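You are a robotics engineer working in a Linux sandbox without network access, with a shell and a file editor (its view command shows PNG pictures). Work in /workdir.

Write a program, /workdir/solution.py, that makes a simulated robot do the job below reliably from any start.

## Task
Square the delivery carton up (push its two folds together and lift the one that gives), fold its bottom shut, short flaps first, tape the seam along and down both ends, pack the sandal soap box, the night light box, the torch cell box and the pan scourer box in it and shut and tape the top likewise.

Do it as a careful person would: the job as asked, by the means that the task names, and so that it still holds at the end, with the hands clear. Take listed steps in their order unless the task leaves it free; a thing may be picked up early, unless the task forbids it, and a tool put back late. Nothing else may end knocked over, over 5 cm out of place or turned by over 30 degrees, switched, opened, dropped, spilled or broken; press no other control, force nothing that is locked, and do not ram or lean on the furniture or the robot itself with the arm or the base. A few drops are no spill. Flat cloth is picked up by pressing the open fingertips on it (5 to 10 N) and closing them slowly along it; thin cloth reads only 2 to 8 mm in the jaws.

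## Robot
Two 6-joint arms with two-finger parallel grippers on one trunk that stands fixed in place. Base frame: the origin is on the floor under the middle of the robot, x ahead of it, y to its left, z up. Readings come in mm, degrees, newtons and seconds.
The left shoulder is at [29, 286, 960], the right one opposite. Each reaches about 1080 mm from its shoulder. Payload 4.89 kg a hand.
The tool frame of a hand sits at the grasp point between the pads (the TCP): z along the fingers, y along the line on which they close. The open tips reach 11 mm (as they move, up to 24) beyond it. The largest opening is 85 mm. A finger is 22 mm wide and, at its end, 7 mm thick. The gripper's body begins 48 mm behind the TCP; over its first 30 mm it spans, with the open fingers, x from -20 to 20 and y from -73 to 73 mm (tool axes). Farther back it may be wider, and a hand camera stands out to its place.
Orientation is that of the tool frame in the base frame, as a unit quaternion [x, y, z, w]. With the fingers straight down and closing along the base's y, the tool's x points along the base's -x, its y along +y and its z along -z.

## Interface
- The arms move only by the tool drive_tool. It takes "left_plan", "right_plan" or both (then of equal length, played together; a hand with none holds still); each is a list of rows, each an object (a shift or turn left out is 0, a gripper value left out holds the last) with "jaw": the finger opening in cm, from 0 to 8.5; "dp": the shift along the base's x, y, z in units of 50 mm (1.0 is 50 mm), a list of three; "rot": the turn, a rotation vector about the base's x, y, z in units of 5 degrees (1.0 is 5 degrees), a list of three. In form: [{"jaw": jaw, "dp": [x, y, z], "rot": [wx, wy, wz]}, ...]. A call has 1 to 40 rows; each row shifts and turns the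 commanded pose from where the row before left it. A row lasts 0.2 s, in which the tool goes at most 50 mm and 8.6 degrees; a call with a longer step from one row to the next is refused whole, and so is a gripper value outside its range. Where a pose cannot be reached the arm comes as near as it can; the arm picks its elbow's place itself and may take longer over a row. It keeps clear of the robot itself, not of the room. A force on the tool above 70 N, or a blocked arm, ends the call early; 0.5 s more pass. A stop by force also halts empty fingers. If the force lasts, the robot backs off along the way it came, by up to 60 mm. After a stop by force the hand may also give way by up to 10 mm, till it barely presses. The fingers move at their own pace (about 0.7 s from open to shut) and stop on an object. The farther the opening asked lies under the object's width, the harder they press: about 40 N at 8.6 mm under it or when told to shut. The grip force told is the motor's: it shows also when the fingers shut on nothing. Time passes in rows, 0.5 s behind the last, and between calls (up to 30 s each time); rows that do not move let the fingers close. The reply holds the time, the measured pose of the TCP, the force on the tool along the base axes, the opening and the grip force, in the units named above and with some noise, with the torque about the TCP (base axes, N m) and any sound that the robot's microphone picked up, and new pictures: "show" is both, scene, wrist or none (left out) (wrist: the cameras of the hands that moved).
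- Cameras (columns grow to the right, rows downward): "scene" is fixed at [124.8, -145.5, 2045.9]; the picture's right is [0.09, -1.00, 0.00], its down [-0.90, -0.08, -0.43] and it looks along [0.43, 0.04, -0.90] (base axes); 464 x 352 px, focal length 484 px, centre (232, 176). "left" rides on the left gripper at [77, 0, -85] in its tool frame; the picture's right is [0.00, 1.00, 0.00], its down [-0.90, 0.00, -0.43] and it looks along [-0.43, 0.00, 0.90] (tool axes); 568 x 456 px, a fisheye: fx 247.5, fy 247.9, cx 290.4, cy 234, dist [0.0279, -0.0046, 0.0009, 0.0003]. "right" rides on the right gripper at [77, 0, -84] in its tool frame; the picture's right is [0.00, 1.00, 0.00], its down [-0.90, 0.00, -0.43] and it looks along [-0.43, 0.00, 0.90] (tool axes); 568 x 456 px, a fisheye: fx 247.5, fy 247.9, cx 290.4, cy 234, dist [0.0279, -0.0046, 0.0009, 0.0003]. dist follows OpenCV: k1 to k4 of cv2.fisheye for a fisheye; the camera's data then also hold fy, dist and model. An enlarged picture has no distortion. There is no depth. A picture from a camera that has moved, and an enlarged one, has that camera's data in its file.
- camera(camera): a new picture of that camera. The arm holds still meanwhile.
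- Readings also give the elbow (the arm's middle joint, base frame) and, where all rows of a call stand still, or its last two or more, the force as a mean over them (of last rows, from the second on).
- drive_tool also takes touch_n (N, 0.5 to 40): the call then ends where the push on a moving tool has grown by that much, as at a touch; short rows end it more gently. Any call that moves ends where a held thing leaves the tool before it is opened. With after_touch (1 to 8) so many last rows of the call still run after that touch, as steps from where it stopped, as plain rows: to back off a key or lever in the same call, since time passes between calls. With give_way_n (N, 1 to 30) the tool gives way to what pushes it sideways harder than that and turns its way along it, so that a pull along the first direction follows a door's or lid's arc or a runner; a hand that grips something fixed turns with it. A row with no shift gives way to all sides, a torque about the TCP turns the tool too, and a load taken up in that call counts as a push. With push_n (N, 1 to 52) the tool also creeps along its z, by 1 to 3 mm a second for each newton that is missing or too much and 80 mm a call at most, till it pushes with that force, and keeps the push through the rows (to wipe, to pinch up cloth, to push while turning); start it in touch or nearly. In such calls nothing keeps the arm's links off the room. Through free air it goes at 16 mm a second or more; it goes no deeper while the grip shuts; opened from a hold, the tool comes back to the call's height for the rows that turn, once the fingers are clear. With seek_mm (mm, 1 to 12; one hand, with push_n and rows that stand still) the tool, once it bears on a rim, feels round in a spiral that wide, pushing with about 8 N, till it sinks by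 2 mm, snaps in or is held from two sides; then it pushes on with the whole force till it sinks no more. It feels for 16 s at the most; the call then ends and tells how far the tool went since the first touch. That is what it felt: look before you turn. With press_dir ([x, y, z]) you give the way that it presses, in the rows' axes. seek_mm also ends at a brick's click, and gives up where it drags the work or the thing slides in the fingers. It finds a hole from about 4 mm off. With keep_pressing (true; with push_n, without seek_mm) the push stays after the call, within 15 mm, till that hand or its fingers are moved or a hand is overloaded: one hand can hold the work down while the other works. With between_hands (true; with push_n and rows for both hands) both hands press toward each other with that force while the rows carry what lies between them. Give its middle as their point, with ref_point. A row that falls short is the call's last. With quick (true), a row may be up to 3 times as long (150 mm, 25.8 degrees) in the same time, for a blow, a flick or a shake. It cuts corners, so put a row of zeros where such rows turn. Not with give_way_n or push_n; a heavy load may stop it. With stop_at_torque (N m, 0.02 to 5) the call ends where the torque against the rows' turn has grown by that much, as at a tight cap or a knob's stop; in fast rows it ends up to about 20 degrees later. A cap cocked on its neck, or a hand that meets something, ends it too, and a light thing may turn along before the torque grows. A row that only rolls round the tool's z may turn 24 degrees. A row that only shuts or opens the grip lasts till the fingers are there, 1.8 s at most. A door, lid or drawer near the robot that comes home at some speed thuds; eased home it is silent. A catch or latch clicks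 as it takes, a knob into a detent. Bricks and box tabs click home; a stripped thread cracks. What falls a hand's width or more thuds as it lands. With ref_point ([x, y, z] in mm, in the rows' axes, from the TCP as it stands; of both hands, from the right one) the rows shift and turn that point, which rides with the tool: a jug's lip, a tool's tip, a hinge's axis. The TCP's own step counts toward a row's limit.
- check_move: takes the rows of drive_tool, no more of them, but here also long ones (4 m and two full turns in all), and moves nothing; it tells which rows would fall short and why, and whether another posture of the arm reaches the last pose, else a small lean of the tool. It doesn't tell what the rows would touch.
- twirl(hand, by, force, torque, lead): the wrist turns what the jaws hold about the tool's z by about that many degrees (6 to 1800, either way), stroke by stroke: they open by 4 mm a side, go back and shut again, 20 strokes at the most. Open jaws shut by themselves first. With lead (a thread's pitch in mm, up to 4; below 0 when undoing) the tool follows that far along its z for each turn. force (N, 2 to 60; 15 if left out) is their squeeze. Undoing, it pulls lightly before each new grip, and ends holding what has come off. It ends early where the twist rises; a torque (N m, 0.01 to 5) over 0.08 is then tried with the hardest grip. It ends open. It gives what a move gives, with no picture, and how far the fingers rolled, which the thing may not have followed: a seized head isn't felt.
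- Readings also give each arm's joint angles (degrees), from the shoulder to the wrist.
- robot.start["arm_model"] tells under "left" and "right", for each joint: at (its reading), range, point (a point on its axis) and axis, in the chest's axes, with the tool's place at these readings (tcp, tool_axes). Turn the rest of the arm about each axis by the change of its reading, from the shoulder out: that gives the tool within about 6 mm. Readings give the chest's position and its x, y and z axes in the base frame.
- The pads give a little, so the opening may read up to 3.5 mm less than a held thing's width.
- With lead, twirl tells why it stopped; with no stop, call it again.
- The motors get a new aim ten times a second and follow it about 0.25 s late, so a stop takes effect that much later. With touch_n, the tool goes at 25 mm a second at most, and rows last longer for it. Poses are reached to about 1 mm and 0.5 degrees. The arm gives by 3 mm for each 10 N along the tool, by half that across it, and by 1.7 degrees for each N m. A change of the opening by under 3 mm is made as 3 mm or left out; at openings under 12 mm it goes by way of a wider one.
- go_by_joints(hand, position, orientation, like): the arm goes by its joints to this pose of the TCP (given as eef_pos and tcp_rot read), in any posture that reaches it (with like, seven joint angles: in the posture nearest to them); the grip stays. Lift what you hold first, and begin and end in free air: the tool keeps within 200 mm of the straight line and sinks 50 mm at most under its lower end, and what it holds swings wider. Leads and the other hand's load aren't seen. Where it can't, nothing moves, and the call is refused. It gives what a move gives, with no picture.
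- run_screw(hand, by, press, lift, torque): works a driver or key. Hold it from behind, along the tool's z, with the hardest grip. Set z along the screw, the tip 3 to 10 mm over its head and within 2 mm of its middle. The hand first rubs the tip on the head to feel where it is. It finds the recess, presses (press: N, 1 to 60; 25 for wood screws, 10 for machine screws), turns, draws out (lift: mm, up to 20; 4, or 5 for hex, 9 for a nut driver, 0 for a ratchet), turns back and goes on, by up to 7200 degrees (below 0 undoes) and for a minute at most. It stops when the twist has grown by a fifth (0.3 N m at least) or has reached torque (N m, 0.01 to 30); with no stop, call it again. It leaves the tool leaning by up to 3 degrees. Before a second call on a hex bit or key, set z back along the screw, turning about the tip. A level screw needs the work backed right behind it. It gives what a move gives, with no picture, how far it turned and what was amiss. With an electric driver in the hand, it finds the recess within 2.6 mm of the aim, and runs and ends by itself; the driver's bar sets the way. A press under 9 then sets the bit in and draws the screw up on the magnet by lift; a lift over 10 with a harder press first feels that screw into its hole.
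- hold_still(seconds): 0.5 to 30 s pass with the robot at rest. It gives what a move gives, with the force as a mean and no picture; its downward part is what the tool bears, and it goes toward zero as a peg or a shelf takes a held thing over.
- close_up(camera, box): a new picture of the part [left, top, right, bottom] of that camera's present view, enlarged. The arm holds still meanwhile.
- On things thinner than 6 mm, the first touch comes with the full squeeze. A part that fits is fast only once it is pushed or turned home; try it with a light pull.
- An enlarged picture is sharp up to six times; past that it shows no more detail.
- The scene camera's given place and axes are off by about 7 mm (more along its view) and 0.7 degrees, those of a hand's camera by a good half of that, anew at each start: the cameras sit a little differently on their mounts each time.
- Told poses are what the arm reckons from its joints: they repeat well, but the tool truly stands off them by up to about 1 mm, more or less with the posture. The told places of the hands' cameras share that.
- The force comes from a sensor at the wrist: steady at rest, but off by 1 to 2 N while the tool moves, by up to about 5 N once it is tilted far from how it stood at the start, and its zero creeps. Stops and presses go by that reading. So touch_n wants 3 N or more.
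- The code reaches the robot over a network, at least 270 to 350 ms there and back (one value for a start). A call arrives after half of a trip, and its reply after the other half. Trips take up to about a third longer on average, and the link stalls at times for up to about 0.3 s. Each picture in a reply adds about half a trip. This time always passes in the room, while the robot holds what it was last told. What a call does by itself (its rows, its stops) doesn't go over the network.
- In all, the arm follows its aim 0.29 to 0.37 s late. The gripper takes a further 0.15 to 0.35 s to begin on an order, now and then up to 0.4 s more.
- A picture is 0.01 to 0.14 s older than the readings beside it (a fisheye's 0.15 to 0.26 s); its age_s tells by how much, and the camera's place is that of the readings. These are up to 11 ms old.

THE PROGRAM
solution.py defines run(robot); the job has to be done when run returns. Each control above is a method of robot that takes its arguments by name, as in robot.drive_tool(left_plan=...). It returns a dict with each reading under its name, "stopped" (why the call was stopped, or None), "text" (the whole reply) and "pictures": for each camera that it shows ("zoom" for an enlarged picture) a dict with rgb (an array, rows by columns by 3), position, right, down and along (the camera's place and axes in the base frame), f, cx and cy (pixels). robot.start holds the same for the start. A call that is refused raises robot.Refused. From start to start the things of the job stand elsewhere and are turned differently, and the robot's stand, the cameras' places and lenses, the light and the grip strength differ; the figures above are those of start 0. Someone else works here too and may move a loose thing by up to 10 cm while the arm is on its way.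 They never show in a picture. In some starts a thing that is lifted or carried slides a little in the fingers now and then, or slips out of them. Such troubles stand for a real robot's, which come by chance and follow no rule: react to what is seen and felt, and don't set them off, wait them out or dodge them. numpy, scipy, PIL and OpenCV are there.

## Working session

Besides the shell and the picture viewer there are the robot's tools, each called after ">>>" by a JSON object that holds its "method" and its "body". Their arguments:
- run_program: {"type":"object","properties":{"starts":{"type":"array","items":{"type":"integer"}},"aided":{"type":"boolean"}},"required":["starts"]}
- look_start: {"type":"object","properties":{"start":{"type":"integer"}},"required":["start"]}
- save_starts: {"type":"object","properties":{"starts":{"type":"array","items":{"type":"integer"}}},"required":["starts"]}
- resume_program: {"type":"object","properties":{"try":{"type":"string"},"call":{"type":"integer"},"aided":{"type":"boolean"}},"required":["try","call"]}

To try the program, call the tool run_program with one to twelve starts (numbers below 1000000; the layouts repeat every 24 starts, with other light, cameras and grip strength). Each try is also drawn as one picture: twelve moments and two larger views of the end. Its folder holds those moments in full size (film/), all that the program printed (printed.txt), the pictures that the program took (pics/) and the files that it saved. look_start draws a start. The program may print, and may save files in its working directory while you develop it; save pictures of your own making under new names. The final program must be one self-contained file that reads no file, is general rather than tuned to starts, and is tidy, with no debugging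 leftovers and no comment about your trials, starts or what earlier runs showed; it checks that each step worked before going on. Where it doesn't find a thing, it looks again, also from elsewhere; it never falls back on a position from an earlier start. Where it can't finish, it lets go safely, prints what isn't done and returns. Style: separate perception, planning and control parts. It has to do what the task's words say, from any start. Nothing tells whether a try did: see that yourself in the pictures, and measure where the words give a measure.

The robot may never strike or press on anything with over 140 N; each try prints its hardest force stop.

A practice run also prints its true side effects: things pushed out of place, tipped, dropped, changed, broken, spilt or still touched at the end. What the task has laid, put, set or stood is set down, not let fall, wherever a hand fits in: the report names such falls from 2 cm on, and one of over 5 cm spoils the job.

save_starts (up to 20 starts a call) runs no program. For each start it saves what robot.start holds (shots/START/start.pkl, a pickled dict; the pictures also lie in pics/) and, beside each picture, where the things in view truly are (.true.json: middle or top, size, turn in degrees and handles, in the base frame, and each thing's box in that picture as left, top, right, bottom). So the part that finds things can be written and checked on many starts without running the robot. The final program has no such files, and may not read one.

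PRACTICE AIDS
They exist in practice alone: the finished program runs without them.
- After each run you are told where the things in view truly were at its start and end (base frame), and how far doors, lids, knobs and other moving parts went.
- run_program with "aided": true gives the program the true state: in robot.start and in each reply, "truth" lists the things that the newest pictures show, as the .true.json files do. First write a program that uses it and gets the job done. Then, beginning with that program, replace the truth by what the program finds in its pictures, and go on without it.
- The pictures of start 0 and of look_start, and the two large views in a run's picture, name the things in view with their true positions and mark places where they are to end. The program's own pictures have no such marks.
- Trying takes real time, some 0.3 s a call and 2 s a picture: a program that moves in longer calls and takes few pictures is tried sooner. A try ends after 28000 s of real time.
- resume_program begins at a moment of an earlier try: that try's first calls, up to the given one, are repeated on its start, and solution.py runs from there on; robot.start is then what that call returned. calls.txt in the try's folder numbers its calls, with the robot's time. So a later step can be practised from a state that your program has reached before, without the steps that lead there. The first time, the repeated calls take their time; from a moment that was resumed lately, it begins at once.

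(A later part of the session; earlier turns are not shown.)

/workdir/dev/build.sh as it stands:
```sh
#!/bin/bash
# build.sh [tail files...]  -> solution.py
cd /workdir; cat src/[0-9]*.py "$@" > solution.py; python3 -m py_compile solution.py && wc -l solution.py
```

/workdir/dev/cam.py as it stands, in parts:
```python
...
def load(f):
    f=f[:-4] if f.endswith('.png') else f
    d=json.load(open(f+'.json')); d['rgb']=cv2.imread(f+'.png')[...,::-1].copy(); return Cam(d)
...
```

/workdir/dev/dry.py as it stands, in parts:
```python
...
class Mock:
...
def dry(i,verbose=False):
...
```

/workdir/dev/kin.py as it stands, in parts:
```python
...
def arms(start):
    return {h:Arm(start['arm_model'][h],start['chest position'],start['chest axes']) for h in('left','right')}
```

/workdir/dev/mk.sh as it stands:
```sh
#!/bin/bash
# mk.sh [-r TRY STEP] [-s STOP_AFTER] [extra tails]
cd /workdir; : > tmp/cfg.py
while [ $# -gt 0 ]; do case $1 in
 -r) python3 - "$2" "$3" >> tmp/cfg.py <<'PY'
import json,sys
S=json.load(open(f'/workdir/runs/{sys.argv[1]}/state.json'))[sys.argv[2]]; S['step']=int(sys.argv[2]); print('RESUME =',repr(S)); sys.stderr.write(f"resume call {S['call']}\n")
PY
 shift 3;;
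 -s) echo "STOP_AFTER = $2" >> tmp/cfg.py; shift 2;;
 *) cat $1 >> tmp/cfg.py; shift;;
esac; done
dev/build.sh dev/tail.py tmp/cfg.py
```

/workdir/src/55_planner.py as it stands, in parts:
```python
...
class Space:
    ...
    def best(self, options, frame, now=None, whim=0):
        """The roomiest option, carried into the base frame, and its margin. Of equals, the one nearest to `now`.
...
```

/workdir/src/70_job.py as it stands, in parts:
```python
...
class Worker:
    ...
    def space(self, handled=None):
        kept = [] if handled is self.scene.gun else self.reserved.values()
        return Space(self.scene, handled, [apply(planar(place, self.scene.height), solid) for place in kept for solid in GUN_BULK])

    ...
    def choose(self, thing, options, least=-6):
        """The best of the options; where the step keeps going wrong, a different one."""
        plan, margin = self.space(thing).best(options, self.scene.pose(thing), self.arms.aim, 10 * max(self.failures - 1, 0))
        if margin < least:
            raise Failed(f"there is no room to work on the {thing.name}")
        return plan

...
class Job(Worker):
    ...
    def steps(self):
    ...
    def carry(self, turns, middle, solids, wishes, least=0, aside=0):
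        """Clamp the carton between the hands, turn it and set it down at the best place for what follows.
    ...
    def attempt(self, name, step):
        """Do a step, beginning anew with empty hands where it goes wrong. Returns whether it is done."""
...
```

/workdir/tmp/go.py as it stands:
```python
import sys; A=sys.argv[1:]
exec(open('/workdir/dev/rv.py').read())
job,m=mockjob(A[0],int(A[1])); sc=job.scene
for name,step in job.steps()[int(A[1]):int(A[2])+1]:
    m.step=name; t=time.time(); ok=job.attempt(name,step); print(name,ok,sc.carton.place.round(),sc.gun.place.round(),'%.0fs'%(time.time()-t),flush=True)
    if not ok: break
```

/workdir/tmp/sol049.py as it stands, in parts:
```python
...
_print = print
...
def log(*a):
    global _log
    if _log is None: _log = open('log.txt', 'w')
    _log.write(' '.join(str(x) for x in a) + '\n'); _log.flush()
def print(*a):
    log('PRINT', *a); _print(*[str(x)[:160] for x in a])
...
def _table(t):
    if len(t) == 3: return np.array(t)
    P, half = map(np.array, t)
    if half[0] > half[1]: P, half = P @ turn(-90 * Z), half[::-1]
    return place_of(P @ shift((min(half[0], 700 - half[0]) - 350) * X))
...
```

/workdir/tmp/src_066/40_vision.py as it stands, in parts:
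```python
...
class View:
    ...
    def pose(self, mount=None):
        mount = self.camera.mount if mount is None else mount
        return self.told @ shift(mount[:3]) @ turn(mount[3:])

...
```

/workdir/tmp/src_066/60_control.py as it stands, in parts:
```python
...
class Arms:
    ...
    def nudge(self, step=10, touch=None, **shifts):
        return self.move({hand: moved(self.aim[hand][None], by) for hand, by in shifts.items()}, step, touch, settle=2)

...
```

```bash
cd /workdir; python - <<'E'
import glob,re
n=0
for f in sorted(glob.glob('/workdir/runs/0[4-6]*/log.txt')):
    step=''
    n+=1
    L=open(f).read().split('\n')
    for i,l in enumerate(L):
        if l.startswith('=='): step=l[:30]
        m=re.match(r'    confirm (\S+)',l)
        if m and (m[1]=='None' or (m[1] not in('True','False') and float(m[1])>14)): print(f.split('/')[3],step,L[i-1].strip()[:90])
print(n)
E
```

```text
042_start34 == 14 tape the top (call 329,  locate tape gun [ 373.8 -655.2  385.7] share 0.59 moved 11.3 spread [0.8 0.5 0.3] TRUE [ 3
042_start42 == 12 pack the pan scourer box locate pan scourer box [665.3 149.5  83.3] share 0.82 moved 70.5 spread [0.7 0.8 1.1] TRUE
042_start43 == 5 tape the bottom (call 137 locate tape gun [ 991.1 -328.1   98.6] share 0.11 moved 215.1 spread [2.3 2.9 1.6] TRUE [ 
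042_start43 == 5 tape the bottom (call 155 locate tape gun [ 990.5 -327.7   98.1] share 0.12 moved 215.0 spread [2.3 2.8 1.7] TRUE [ 
046_start32 == 5 tape the bottom (call 67, locate tape gun [ 719.2 -222.8  -34.1] share 0.00 moved 0.0 spread [25. 25. 12.] TRUE [ 98
046_start32 == 5 tape the bottom (call 67, locate tape gun [ 991.2 -490.2  115.9] share 0.08 moved 21.2 spread [1.5 2.6 1.3] TRUE [ 9
046_start32 == 5 tape the bottom (call 67, locate tape gun [ 991.9 -489.3  117.1] share 0.09 moved 22.8 spread [1.5 2.4 1.2] TRUE [ 9
046_start32 == 5 tape the bottom (call 67, locate tape gun [ 985.8 -470.9  137. ] share 0.19 moved 65.2 spread [0.9 0.9 0.7] TRUE [ 9
046_start32 == 5 tape the bottom (call 67, locate tape gun [ 985.8 -471.2  137.4] share 0.18 moved 64.7 spread [0.9 0.9 0.7] TRUE [ 9
046_start35 == 5 tape the bottom (call 155 locate tape gun [ 845.5 -556.2   31.7] share 0.59 moved 25.3 spread [0.7 0.5 0.3] TRUE [ 8
046_start35 == 5 tape the bottom (call 155 locate carton [ 753.5 -211.5  -36.8   90.    90.    86.2   90.4] share 0.80 moved 35.7 spr
046_start36 == 5 tape the bottom (call 139 locate tape gun [ 821.3 -614.8   19.6] share 0.58 moved 26.7 spread [0.8 0.5 0.3] TRUE [ 8
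046_start36 == 5 tape the bottom (call 139 locate carton [ 732.3 -118.6  -38.3   90.    90.    85.3   90.1] share 0.83 moved 10.3 spr
046_start37 == 4 fold the bottom shut (cal locate carton [ 383.2 -188.1  -96.1   -0.1  -14.6   -6.2   10.1] share 0.38 moved 18.0 spr
046_start37 == 4 fold the bottom shut (cal locate carton [ 383.8 -188.5  -95.7    0.2  -16.8   -7.6   10.7] share 0.37 moved 16.9 spr
046_start37 == 4 fold the bottom shut (cal locate carton [ 384.  -189.   -95.8    0.6  -16.3   -6.7   10.9] share 0.38 moved 16.8 spr
046_start37 == 4 fold the bottom shut (cal locate carton [ 383.8 -188.6  -95.9    1.   -16.1   -7.    10.7] share 0.38 moved 17.0 spr
046_start37 == 4 fold the bottom shut (cal locate carton [ 384.2 -188.1  -95.7    0.9  -16.5   -7.2   10.8] share 0.37 moved 16.4 spr
046_start37 == 4 fold the bottom shut (cal locate carton [ 384.  -188.   -95.6    1.   -16.8   -7.2   11. ] share 0.38 moved 16.4 spr
046_start37 == 4 fold the bottom shut (cal locate carton [ 370.3 -155.6 -184.9    3.   -16.4   -2.8   18.4] share 0.12 moved 4.9 spre
046_start40 == 5 tape the bottom (call 90, locate tape gun [1004.1 -546.4   52.3] share 0.74 moved 48.9 spread [0.6 0.5 0.3] TRUE [10
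046_start43 == 5 tape the bottom (call 103 locate tape gun [1048.6 -474.9  174. ] share 0.49 moved 8.6 spread [1.3 0.5 0.4] TRUE [104
046_start43 == 5 tape the bottom (call 103 locate tape gun [ 999.9 -340.8  221.4] share 0.47 moved 10.4 spread [0.9 0.8 0.4] TRUE [10
046_start43 == 5 tape the bottom (call 103 locate carton [ 659.8 -198.4  -45.3   90.    90.    52.    52.3] share 0.89 moved 72.4 spr
046_start44 == 5 tape the bottom (call 137 locate tape gun [ 388.2 -663.5  371.6] share 0.74 moved 11.8 spread [0.8 0.5 0.3] TRUE [ 3
046_start46 == 5 tape the bottom (call 112 locate carton [ 672.1 -152.5  -56.6   90.    90.    54.9   52.5] share 0.87 moved 93.4 spr
047_start50 == 9 pack the torch cell box ( locate torch cell box [461.4 350.6  87.1] share 0.68 moved 9.3 spread [0.7 0.9 1.3] TRUE [
047_start51 == 5 tape the bottom (call 172 locate carton [ 350.2 -128.6  -18.2   90.    90.    87.3   91.4] share 0.78 moved 8.5 spre
047_start51 == 14 tape the top (call 417,  locate tape gun [ 464.7 -710.   123. ] share 0.37 moved 2.7 spread [1.  1.3 0.6] TRUE [ 46
047_start51 == 14 tape the top (call 435,  locate tape gun [ 467.  -707.   125.3] share 0.49 moved 9.0 spread [0.9 1.1 0.4] TRUE [ 46
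047_start51 == 14 tape the top (call 435,  locate tape gun [ 468.2 -707.6  125. ] share 0.38 moved 3.3 spread [1.  1.3 0.6] TRUE [ 46
047_start59 == 14 tape the top (call 295,  locate tape gun [ 837.2 -481.1   54.7] share 0.00 moved 0.0 spread [25. 25. 12.] TRUE [105
048_start33 == 5 tape the bottom (call 130 locate tape gun [ 929.9 -593.   123.2] share 0.47 moved 8.2 spread [0.7 0.8 0.7] TRUE [ 93
048_start35 == 5 tape the bottom (call 159 locate tape gun [ 833.2 -565.3   32.3] share 0.55 moved 9.4 spread [0.7 0.6 0.3] TRUE [ 83
048_start35 == 5 tape the bottom (call 159 locate carton [ 753.6 -184.   -36.9   90.    90.    85.4   90.1] share 0.83 moved 30.7 spr
048_start37 == 5 tape the bottom (call 120 locate tape gun [ 337.7 -637.2   19.2] share 0.66 moved 14.1 spread [0.7 0.6 0.4] TRUE [ 3
048_start40 == 5 tape the bottom (call 140 locate tape gun [ 992.6 -506.5   48.6] share 0.66 moved 8.8 spread [0.7 0.6 0.3] TRUE [ 99
048_start46 == 5 tape the bottom (call 123 locate carton [656.  -59.1  -8.6  90.   90.   52.   53.3] share 0.90 moved 145.4 spread [0
048_start51 == 5 tape the bottom (call 185 locate tape gun [ 389.6 -600.6   38.4] share 0.69 moved 9.7 spread [0.6 0.5 0.3] TRUE [ 39
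048_start51 == 5 tape the bottom (call 257 locate tape gun [ 405.2 -590.7   39.9] share 0.61 moved 22.4 spread [0.7 0.6 0.3] TRUE [ 4
048_start51 == 15 put the tape gun back (c locate tape gun [ 413.1 -584.2   39.9] share 0.57 moved 8.4 spread [1.1 0.9 0.4] TRUE [ 41
049_start27 == 5 tape the bottom (call 185 locate carton [ 431.9 -117.3  -14.8   90.    90.    86.5   89.6] share 0.82 moved 15.3 spr
049_start32 == 5 tape the bottom (call 114 locate tape gun [ 670.1 -546.4    7.8] share 0.63 moved 9.7 spread [0.8 0.5 0.3] TRUE [ 67
049_start33 == 5 tape the bottom (call 124 locate tape gun [ 982.5 -510.5   39.6] share 0.67 moved 10.8 spread [0.7 0.6 0.3] TRUE [ 9
049_start33 == 5 tape the bottom (call 124 locate carton [ 607.5 -188.8  -47.    90.    90.    93.3   92.3] share 0.83 moved 15.8 spr
050_start32 == 5 tape the bottom (call 102 locate tape gun [ 920.2 -526.6  170.3] share 0.38 moved 3.8 spread [1.8 0.6 0.6] TRUE [ 91
052_start72 == 14 tape the top (call 375,  locate carton [ 641.8 -157.7  -36.3   90.    90.    89.5   91.9] share 0.83 moved 40.0 spr
052_start79 == 11 pack the night light box locate night light box [485.9 153.   63.3] share 0.51 moved 71.9 spread [0.9 1.1 1.3]
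058_start33 == 5 tape the bottom (call 155 locate tape gun [ 884.4 -497.4  145.9] share 0.32 moved 8.1 spread [1.  0.8 0.5]
058_start33 == 5 tape the bottom (call 188 locate tape gun [ 883.1 -498.1  145.7] share 0.32 moved 7.0 spread [1.  0.8 0.5]
058_start33 == 5 tape the bottom (call 188 locate tape gun [ 882.3 -499.   145.2] share 0.32 moved 7.0 spread [1.  0.8 0.5]
059_start33 == 5 tape the bottom (call 155 locate tape gun [ 883.4 -497.8  146.3] share 0.34 moved 7.9 spread [1.  0.8 0.5]
059_start33 == 5 tape the bottom (call 155 locate tape gun [ 979.  -519.6   40.6] share 0.56 moved 12.3 spread [0.7 0.6 0.3]
060_start85 == 3 stand the carton up (call locate carton [ 331.6 -166.9  -48.6   90.7] share 0.37 moved 8.9 spread [0.7 0.7 0.4 0.5]
060_start85 == 4 fold the bottom shut (cal locate carton [ 370.8 -160.1  -41.5   90.    90.   -16.    -0.9] share 0.67 moved 15.4 spr
060_start87 == 14 tape the top (call 261,  locate tape gun [ 558.  -816.   147.3] share 0.00 moved 0.0 spread [25. 25. 12.]
060_start95 == 14 tape the top (call 293,  locate tape gun [ 412.7 -646.5    5.8] share 0.65 moved 10.5 spread [0.7 0.5 0.3]
061_start109 == 3 stand the carton up (call locate carton [ 327.8 -173.3  -49.8   89.8] share 0.41 moved 9.0 spread [0.6 0.6 0.3 0.4]
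061_start111 == 15 put the tape gun back (c locate tape gun [ 416.7 -616.1   25.7] share 0.67 moved 48.1 spread [0.8 0.5 0.3]
061_start116 == 14 tape the top (call 319,  locate tape gun [ 698.2 -544.9  156.2] share 0.28 moved 3.1 spread [2.9 1.1 0.6]
061_start116 == 14 tape the top (call 319,  locate tape gun [ 613.9 -654.1  165.9] share 0.37 moved 6.9 spread [0.9 0.6 0.4]
062_start72 == 5 drop 0 (call 112, t 381) locate tape gun [ 932.4 -503.8  149.7] share 0.35 moved 10.8 spread [1.7 1.1 0.8]
062_start72 == 5 drop 0 (call 112, t 381) locate tape gun [ 930.5 -508.3  149.4] share 0.33 moved 5.3 spread [1.7 1.1 0.8]
062_start72 == 6 drop 1 (call 155, t 536) locate tape gun [ 932.4 -616.3   57.3] share 0.49 moved 9.0 spread [0.8 1.2 0.4]
062_start73 == 6 drop 1 (call 122, t 425) locate tape gun [ 694.  -688.    94.8] share 0.00 moved 0.0 spread [25. 25. 12.]
062_start74 == 7 drop 2 (call 150, t 493) locate tape gun [ 653.3 -374.5    7.6] share 0.84 moved 116.6 spread [0.8 0.4 0.3]
062_start76 == 5 drop 0 (call 67, t 244) locate tape gun [ 973.3 -433.9   85.1] share 0.17 moved 166.4 spread [0.8 1.8 0.5]
062_start77 == 5 drop 0 (call 78, t 264) locate tape gun [ 825.6 -395.1   77.9] share 0.08 moved 41.5 spread [1.2 3.2 1.9]
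062_start79 == 6 drop 1 (call 89, t 299) locate tape gun [ 453.5 -597.1   25.2] share 0.62 moved 48.5 spread [0.8 0.5 0.3]
062_start79 == 6 drop 1 (call 89, t 299) locate tape gun [ 726.  -512.   110.8] share 0.00 moved 0.0 spread [25. 25. 12.]
062_start80 == 6 drop 1 (call 120, t 424) locate tape gun [ 652.2 -551.5    8.7] share 0.60 moved 11.2 spread [0.7 0.5 0.3]
062_start80 == 7 drop 2 (call 170, t 574) locate tape gun [ 641.8 -552.8    8.9] share 0.63 moved 11.3 spread [0.7 0.5 0.3]
062_start83 == 5 drop 0 (call 124, t 408) locate tape gun [ 884.5 -433.7  166.4] share 0.35 moved 7.8 spread [0.9 0.6 0.5]
062_start83 == 6 drop 1 (call 160, t 560) locate tape gun [ 809.7 -575.4   31.5] share 0.58 moved 15.2 spread [0.7 0.6 0.4]
062_start83 == 6 drop 1 (call 189, t 631) locate tape gun [ 917.6 -499.4   98.7] share 0.37 moved 8.4 spread [0.6 0.9 0.4]
062_start83 == 7 drop 2 (call 225, t 776) locate tape gun [ 799.5 -584.2   32.7] share 0.67 moved 15.1 spread [0.7 0.6 0.4]
062_start92 == 6 drop 1 (call 143, t 466) locate tape gun [ 532.6 -728.    24.4] share 0.38 moved 5.5 spread [0.8 0.7 0.4]
062_start95 == 5 drop 0 (call 113, t 389) locate carton [ 514.5 -127.6  -64.6   90.    90.    52.5   52.3] share 0.84 moved 99.2 spr
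062_start95 == 5 drop 0 (call 113, t 389) locate tape gun [ 714.6 -495.    86.6] share 0.63 moved 10.1 spread [14.2  2.5  6.3]
062_start95 == 6 drop 1 (call 267, t 841) locate tape gun [ 498.5 -782.3   60. ] share 0.39 moved 7.1 spread [0.7 0.9 0.4]
063_start77 == 5 tape the bottom (call 107 locate tape gun [ 809.1 -445.1   60.1  -48.8] share 0.69 moved 22.5 spread [1.8 0.9 1.5 0.
063_start77 == 5 tape the bottom (call 107 locate tape gun [ 810.2 -467.2   75.5  -48.6] share 0.73 moved 20.1 spread [1.9 0.6 1.4 0.
064_start81 == 5 tape the bottom (call 96, locate tape gun [ 877.  -550.8   72.1   -4.8] share 0.53 moved 10.9 spread [0.9 2.  0.4 2.
066_start78 == 5 drop 0 (call 96, t 309) locate tape gun [ 792.2 -478.6  141. ] share 0.68 moved 16.0 spread [1.1 1.6 1.4]
066_start78 == 6 drop 1 (call 141, t 449) locate tape gun [ 778.3 -503.8  134.5] share 0.40 moved 6.3 spread [0.7 0.7 0.4]
066_start84 == 6 drop 1 (call 209, t 709) locate tape gun [ 923.7 -473.8  104.9] share 0.35 moved 8.7 spread [0.6 0.9 0.4]
066_start84 == 7 drop 2 (call 237, t 831) locate tape gun [ 786.9 -633.7   22.1] share 0.64 moved 13.5 spread [0.7 0.5 0.4]
066_start86 == 5 drop 0 (call 95, t 307) locate tape gun [ 722.1 -412.9   64. ] share 0.67 moved 20.2 spread [1.9 0.7 1.5]
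066_start86 == 5 drop 0 (call 95, t 307) locate tape gun [ 738.3 -471.5   65. ] share 0.68 moved 22.7 spread [1.9 0.8 1.4]
066_start87 == 6 drop 1 (call 159, t 538) locate tape gun [ 545.5 -541.1  115.8] share 0.45 moved 8.6 spread [0.7 1.3 0.3]
066_start89 == 6 drop 1 (call 125, t 428) locate tape gun [ 402.2 -660.1  376.2] share 0.66 moved 52.4 spread [0.8 0.5 0.3]
066_start89 == 8 tape the bottom (call 220 locate tape gun [ 397.5 -664.5  376.2] share 0.57 moved 10.1 spread [0.7 0.5 0.3]
066_start90 == 6 drop 1 (call 120, t 438) locate tape gun [ 778.3 -621.5   27.1] share 0.57 moved 12.5 spread [0.7 0.5 0.3]
066_start93 == 5 drop 0 (call 115, t 359) locate tape gun [ 532.  -843.2   82.9] share 0.39 moved 5.2 spread [0.6 0.8 0.4]
127
```

```bash
cd /workdir && cat > dev/dryn.py <<'E'
# dryn.py LAYOUT SEED: planner mock with noise in the places, steps done by attempt()
import sys; A=sys.argv[1:]; __name__='x'
exec(open('/workdir/dev/dry.py').read())
i,seed=int(A[0]),int(A[1]); rnd=np.random.default_rng(1000*seed+i)
table,places=pickle.load(open(f'/workdir/tmp/layout{i}.pkl','rb'))
m=Mock(pickle.load(open(f'/workdir/shots/{i}/start.pkl','rb'))); job=m.job=Job(m); sc=job.scene
def survey(v):
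    sc.height=740; sc.table.place=_table(table)+rnd.normal(0,[4,4,.4])
    for x,p in zip([sc.carton,sc.gun,sc.tray,sc.leaflet]+sc.boxes,places): x.place=np.array(p,float)+rnd.normal(0,[2,2,1])*(x is sc.leaflet)
    return []
last={}
def follow(thing,views):
    if thing is sc.carton and not np.array_equal(last.get('p'),thing.place):
        thing.place=thing.place+rnd.normal(0,[7,7,2] if m.step.startswith('squ') else [3,3,1]); last['p']=thing.place.copy()
    elif thing is sc.carton: thing.place=thing.place+rnd.normal(0,[2,2,.7]); last['p']=thing.place.copy()
    return 0
sc.survey=survey; sc.correct_height=lambda *a:None; sc.follow=follow; sc.confirm=lambda *a:True; job.look=list
job.arms.press_down=lambda h,f,u: job.arms.nudge(3,**{h:-2*Z})+0
log=[]; choose=job.choose; said=[]; _print=print
def ch(thing,options,*a):
    plan,mg=job.space(thing).best(options,sc.pose(thing),job.arms.aim)
    e=f'{m.step[:12]}:{list(plan.phases)[2 if len(plan.phases)>2 else 1]}={mg:.0f}'
    if mg<0 and e not in log: log.append(e)
    return choose(thing,options,*a)
job.choose=ch; t0=time.time(); n=[0]; carry=job.carry
def cr(*a,**k): carry(*a,**k); n[0]+=1
job.carry=cr
print=lambda *a,**k: said.append(' '.join(map(str,a)))
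ok=True
for name,step in job.steps():
    m.step=name
    if not job.attempt(name,step): ok=False; break
_print(i,seed,'ok' if ok else 'FAILED '+str(sc.carton.place.round()),f't{m.t:.0f} cpu{time.time()-t0:.0f} carries{n[0]}',{k:v for k,v in m.worst.items() if v[0]<0},*log,*said,flush=True)
E
sleep 560; cat tmp/dry.txt
```

```text
0 ok t849 calls235 pics76 cpu32 squa[713,-224,-41] stan[563,-124,-40] lay [538,-149,-50] set [588,-99,-40] {}
1 ok t872 calls236 pics76 cpu21 squa[514,-164,-90] stan[514,-189,-40] lay [539,-214,-70] set [539,-239,-50] {}
2 ok t857 calls233 pics76 cpu24 squa[492,-1,-80] stan[517,-101,-40] lay [467,-101,-60] set [517,-76,-30] {}
3 ok t960 calls274 pics90 cpu51 GUN[40,-80,30] squa[380,-195,-80] stan[380,-195,-80] tape~[405,-120,-20] lay [430,-145,-70] set [430,-145,-60] tape~[380,-120,-20] {'room': (-2, 'tape the ')} tape the :roll=-1
4 ok t879 calls235 pics76 cpu33 squa[743,-186,-57] stan[618,-161,-50] lay [618,-211,-70] set [693,-186,-40] {}
5 ok t865 calls241 pics80 cpu35 squa[626,-128,-30] stan[601,-253,-50] lay [601,-178,-90] set [626,-178,-40] {}
6 ok t845 calls233 pics76 cpu23 squa[559,-249,-79] stan[559,-249,-50] lay [559,-199,-70] set [559,-199,-50] {}
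7 ok t861 calls234 pics76 cpu27 squa[471,-170,-69] stan[471,-220,-40] lay [446,-170,-70] set [496,-170,-40] {}
8 ok t862 calls237 pics76 cpu22 squa[614,-123,-72] stan[564,-123,-40] lay [589,-173,-70] set [589,-173,-50] {}
9 ok t868 calls236 pics76 cpu39 squa[767,-183,-53] stan[617,-183,-50] lay [667,-183,-80] set [692,-183,-40] {}
10 ok t945 calls264 pics86 cpu69 GUN[20,-80,30] squa[354,-194,-80] stan~[379,-194,-60] stan[454,-294,-50] lay [404,-219,-70] set [454,-219,-40] {}
11 ok t962 calls265 pics88 cpu96 squa[843,-145,-70] stan[718,-145,-80] tape~[718,-170,-40] lay ~[693,-170,-70] lay [668,-195,-80] set [718,-170,-40] {}
12 ok t991 calls279 pics92 cpu109 squa[795,-154,-90] stan[745,-154,-90] tape~[720,-104,-40] lay ~[695,-104,-80] lay [670,-129,-90] set [720,-104,-40] pack~[720,-104,-60] tape~[745,-154,-40] {}
13 ok t984 calls285 pics96 cpu103 squa[329,-214,-80] stan~[429,-264,-80] stan[429,-264,-80] tape~[454,-239,-40] lay ~[404,-239,-70] lay [429,-264,-90] set [429,-239,-90] tape~[479,-289,-50] {}
14 ok t866 calls235 pics76 cpu27 squa[625,-211,-65] stan[600,-236,-50] lay [575,-261,-60] set [600,-261,-50] {}
15 ok t889 calls245 pics78 cpu36 GUN[40,-80,15] squa[427,-229,-93] stan[402,-129,-20] lay [427,-179,-80] set [502,-229,-50] {}
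16 ok t1036 calls296 pics98 cpu196 squa[797,-258,-60] GUN[40,-40,-30] stan[747,-208,-80] tape~[747,-233,-40] lay ~[747,-233,-80] lay [747,-258,-70] set ~[722,-283,-70] set [747,-233,-60] tape~[747,-258,-40] {} tape the :squeeze=5
17 ok t941 calls259 pics82 cpu55 GUN[20,-20,30] squa[410,-221,-97] stan~[435,-221,-90] stan[485,-371,-60] lay [435,-246,-80] set [510,-271,-50] {}
18 ok t869 calls236 pics76 cpu41 squa[720,-167,-54] stan[620,-167,-50] lay [620,-167,-70] set [695,-167,-40] {}
19 ok t970 calls268 pics88 cpu178 squa[786,-171,-64] stan[736,-221,-80] tape~[711,-221,-30] lay ~[736,-246,-80] lay [711,-246,-70] set [736,-221,-60] tape~[736,-221,-30] {}
20 ok t903 calls248 pics78 cpu44 GUN[0,0,15] squa[453,-257,-101] stan[478,-407,-60] lay [453,-257,-80] set [503,-257,-50] {'room': (2, 'tape the ')}
21 ok t927 calls256 pics82 cpu39 GUN[0,-40,15] squa[606,-220,-100] stan[581,-270,-50] lay [581,-245,-70] set [656,-195,-50] {}
22 ok t990 calls285 pics96 cpu120 squa[811,-180,-70] stan[711,-180,-80] tape~[736,-130,-40] lay ~[686,-105,-80] lay [686,-155,-80] set [736,-105,-40] pack~[736,-105,-60] tape~[736,-130,-40] {}
23 ok t867 calls234 pics76 cpu43 squa[580,-166,-112] stan[480,-391,-60] lay [455,-291,-90] set [530,-291,-50] {}
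```

```bash
cd /workdir && for i in $(seq 56); do [ -s tmp/dry.txt ] && grep -q "^23 " tmp/dry.txt && break; sleep 10; done; cat tmp/dry.txt | cut -c1-330
```

```text
0 ok t849 calls235 pics76 cpu32 squa[713,-224,-41] stan[563,-124,-40] lay [538,-149,-50] set [588,-99,-40] {}
1 ok t872 calls236 pics76 cpu21 squa[514,-164,-90] stan[514,-189,-40] lay [539,-214,-70] set [539,-239,-50] {}
2 ok t857 calls233 pics76 cpu24 squa[492,-1,-80] stan[517,-101,-40] lay [467,-101,-60] set [517,-76,-30] {}
3 ok t960 calls274 pics90 cpu51 GUN[40,-80,30] squa[380,-195,-80] stan[380,-195,-80] tape~[405,-120,-20] lay [430,-145,-70] set [430,-145,-60] tape~[380,-120,-20] {'room': (-2, 'tape the ')} tape the :roll=-1
4 ok t879 calls235 pics76 cpu33 squa[743,-186,-57] stan[618,-161,-50] lay [618,-211,-70] set [693,-186,-40] {}
5 ok t865 calls241 pics80 cpu35 squa[626,-128,-30] stan[601,-253,-50] lay [601,-178,-90] set [626,-178,-40] {}
6 ok t845 calls233 pics76 cpu23 squa[559,-249,-79] stan[559,-249,-50] lay [559,-199,-70] set [559,-199,-50] {}
7 ok t861 calls234 pics76 cpu27 squa[471,-170,-69] stan[471,-220,-40] lay [446,-170,-70] set [496,-170,-40] {}
8 ok t862 calls237 pics76 cpu22 squa[614,-123,-72] stan[564,-123,-40] lay [589,-173,-70] set [589,-173,-50] {}
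9 ok t868 calls236 pics76 cpu39 squa[767,-183,-53] stan[617,-183,-50] lay [667,-183,-80] set [692,-183,-40] {}
10 ok t945 calls264 pics86 cpu69 GUN[20,-80,30] squa[354,-194,-80] stan~[379,-194,-60] stan[454,-294,-50] lay [404,-219,-70] set [454,-219,-40] {}
11 ok t962 calls265 pics88 cpu96 squa[843,-145,-70] stan[718,-145,-80] tape~[718,-170,-40] lay ~[693,-170,-70] lay [668,-195,-80] set [718,-170,-40] {}
12 ok t991 calls279 pics92 cpu109 squa[795,-154,-90] stan[745,-154,-90] tape~[720,-104,-40] lay ~[695,-104,-80] lay [670,-129,-90] set [720,-104,-40] pack~[720,-104,-60] tape~[745,-154,-40] {}
13 ok t984 calls285 pics96 cpu103 squa[329,-214,-80] stan~[429,-264,-80] stan[429,-264,-80] tape~[454,-239,-40] lay ~[404,-239,-70] lay [429,-264,-90] set [429,-239,-90] tape~[479,-289,-50] {}
14 ok t866 calls235 pics76 cpu27 squa[625,-211,-65] stan[600,-236,-50] lay [575,-261,-60] set [600,-261,-50] {}
15 ok t889 calls245 pics78 cpu36 GUN[40,-80,15] squa[427,-229,-93] stan[402,-129,-20] lay [427,-179,-80] set [502,-229,-50] {}
16 ok t1036 calls296 pics98 cpu196 squa[797,-258,-60] GUN[40,-40,-30] stan[747,-208,-80] tape~[747,-233,-40] lay ~[747,-233,-80] lay [747,-258,-70] set ~[722,-283,-70] set [747,-233,-60] tape~[747,-258,-40] {} tape the :squeeze=5
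17 ok t941 calls259 pics82 cpu55 GUN[20,-20,30] squa[410,-221,-97] stan~[435,-221,-90] stan[485,-371,-60] lay [435,-246,-80] set [510,-271,-50] {}
18 ok t869 calls236 pics76 cpu41 squa[720,-167,-54] stan[620,-167,-50] lay [620,-167,-70] set [695,-167,-40] {}
19 ok t970 calls268 pics88 cpu178 squa[786,-171,-64] stan[736,-221,-80] tape~[711,-221,-30] lay ~[736,-246,-80] lay [711,-246,-70] set [736,-221,-60] tape~[736,-221,-30] {}
20 ok t903 calls248 pics78 cpu44 GUN[0,0,15] squa[453,-257,-101] stan[478,-407,-60] lay [453,-257,-80] set [503,-257,-50] {'room': (2, 'tape the ')}
21 ok t927 calls256 pics82 cpu39 GUN[0,-40,15] squa[606,-220,-100] stan[581,-270,-50] lay [581,-245,-70] set [656,-195,-50] {}
22 ok t990 calls285 pics96 cpu120 squa[811,-180,-70] stan[711,-180,-80] tape~[736,-130,-40] lay ~[686,-105,-80] lay [686,-155,-80] set [736,-105,-40] pack~[736,-105,-60] tape~[736,-130,-40] {}
23 ok t867 calls234 pics76 cpu43 squa[580,-166,-112] stan[480,-391,-60] lay [455,-291,-90] set [530,-291,-50] {}
```

```bash
cd /workdir && export OMP_NUM_THREADS=1 && dev/mk.sh && cp -r src tmp/src_067 && (nohup bash -c 'for s in 1 2 3; do for i in 3 10 13 17 20 15 16 19 22 12 11 21; do echo $i $s; done; done | nice -n 19 xargs -P1 -L1 python dev/dryn.py' > tmp/dryn.txt 2>&1 &) ; sleep 1; tail -5 solution.py
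```

```text
2611 solution.py
    global ROBOT
    ROBOT = Proxy(robot)
    try: _run(ROBOT)
    except Done: log('STOPPED')
    except Exception: log(traceback.format_exc()); _print('CRASH', traceback.format_exc()[-300:])
```

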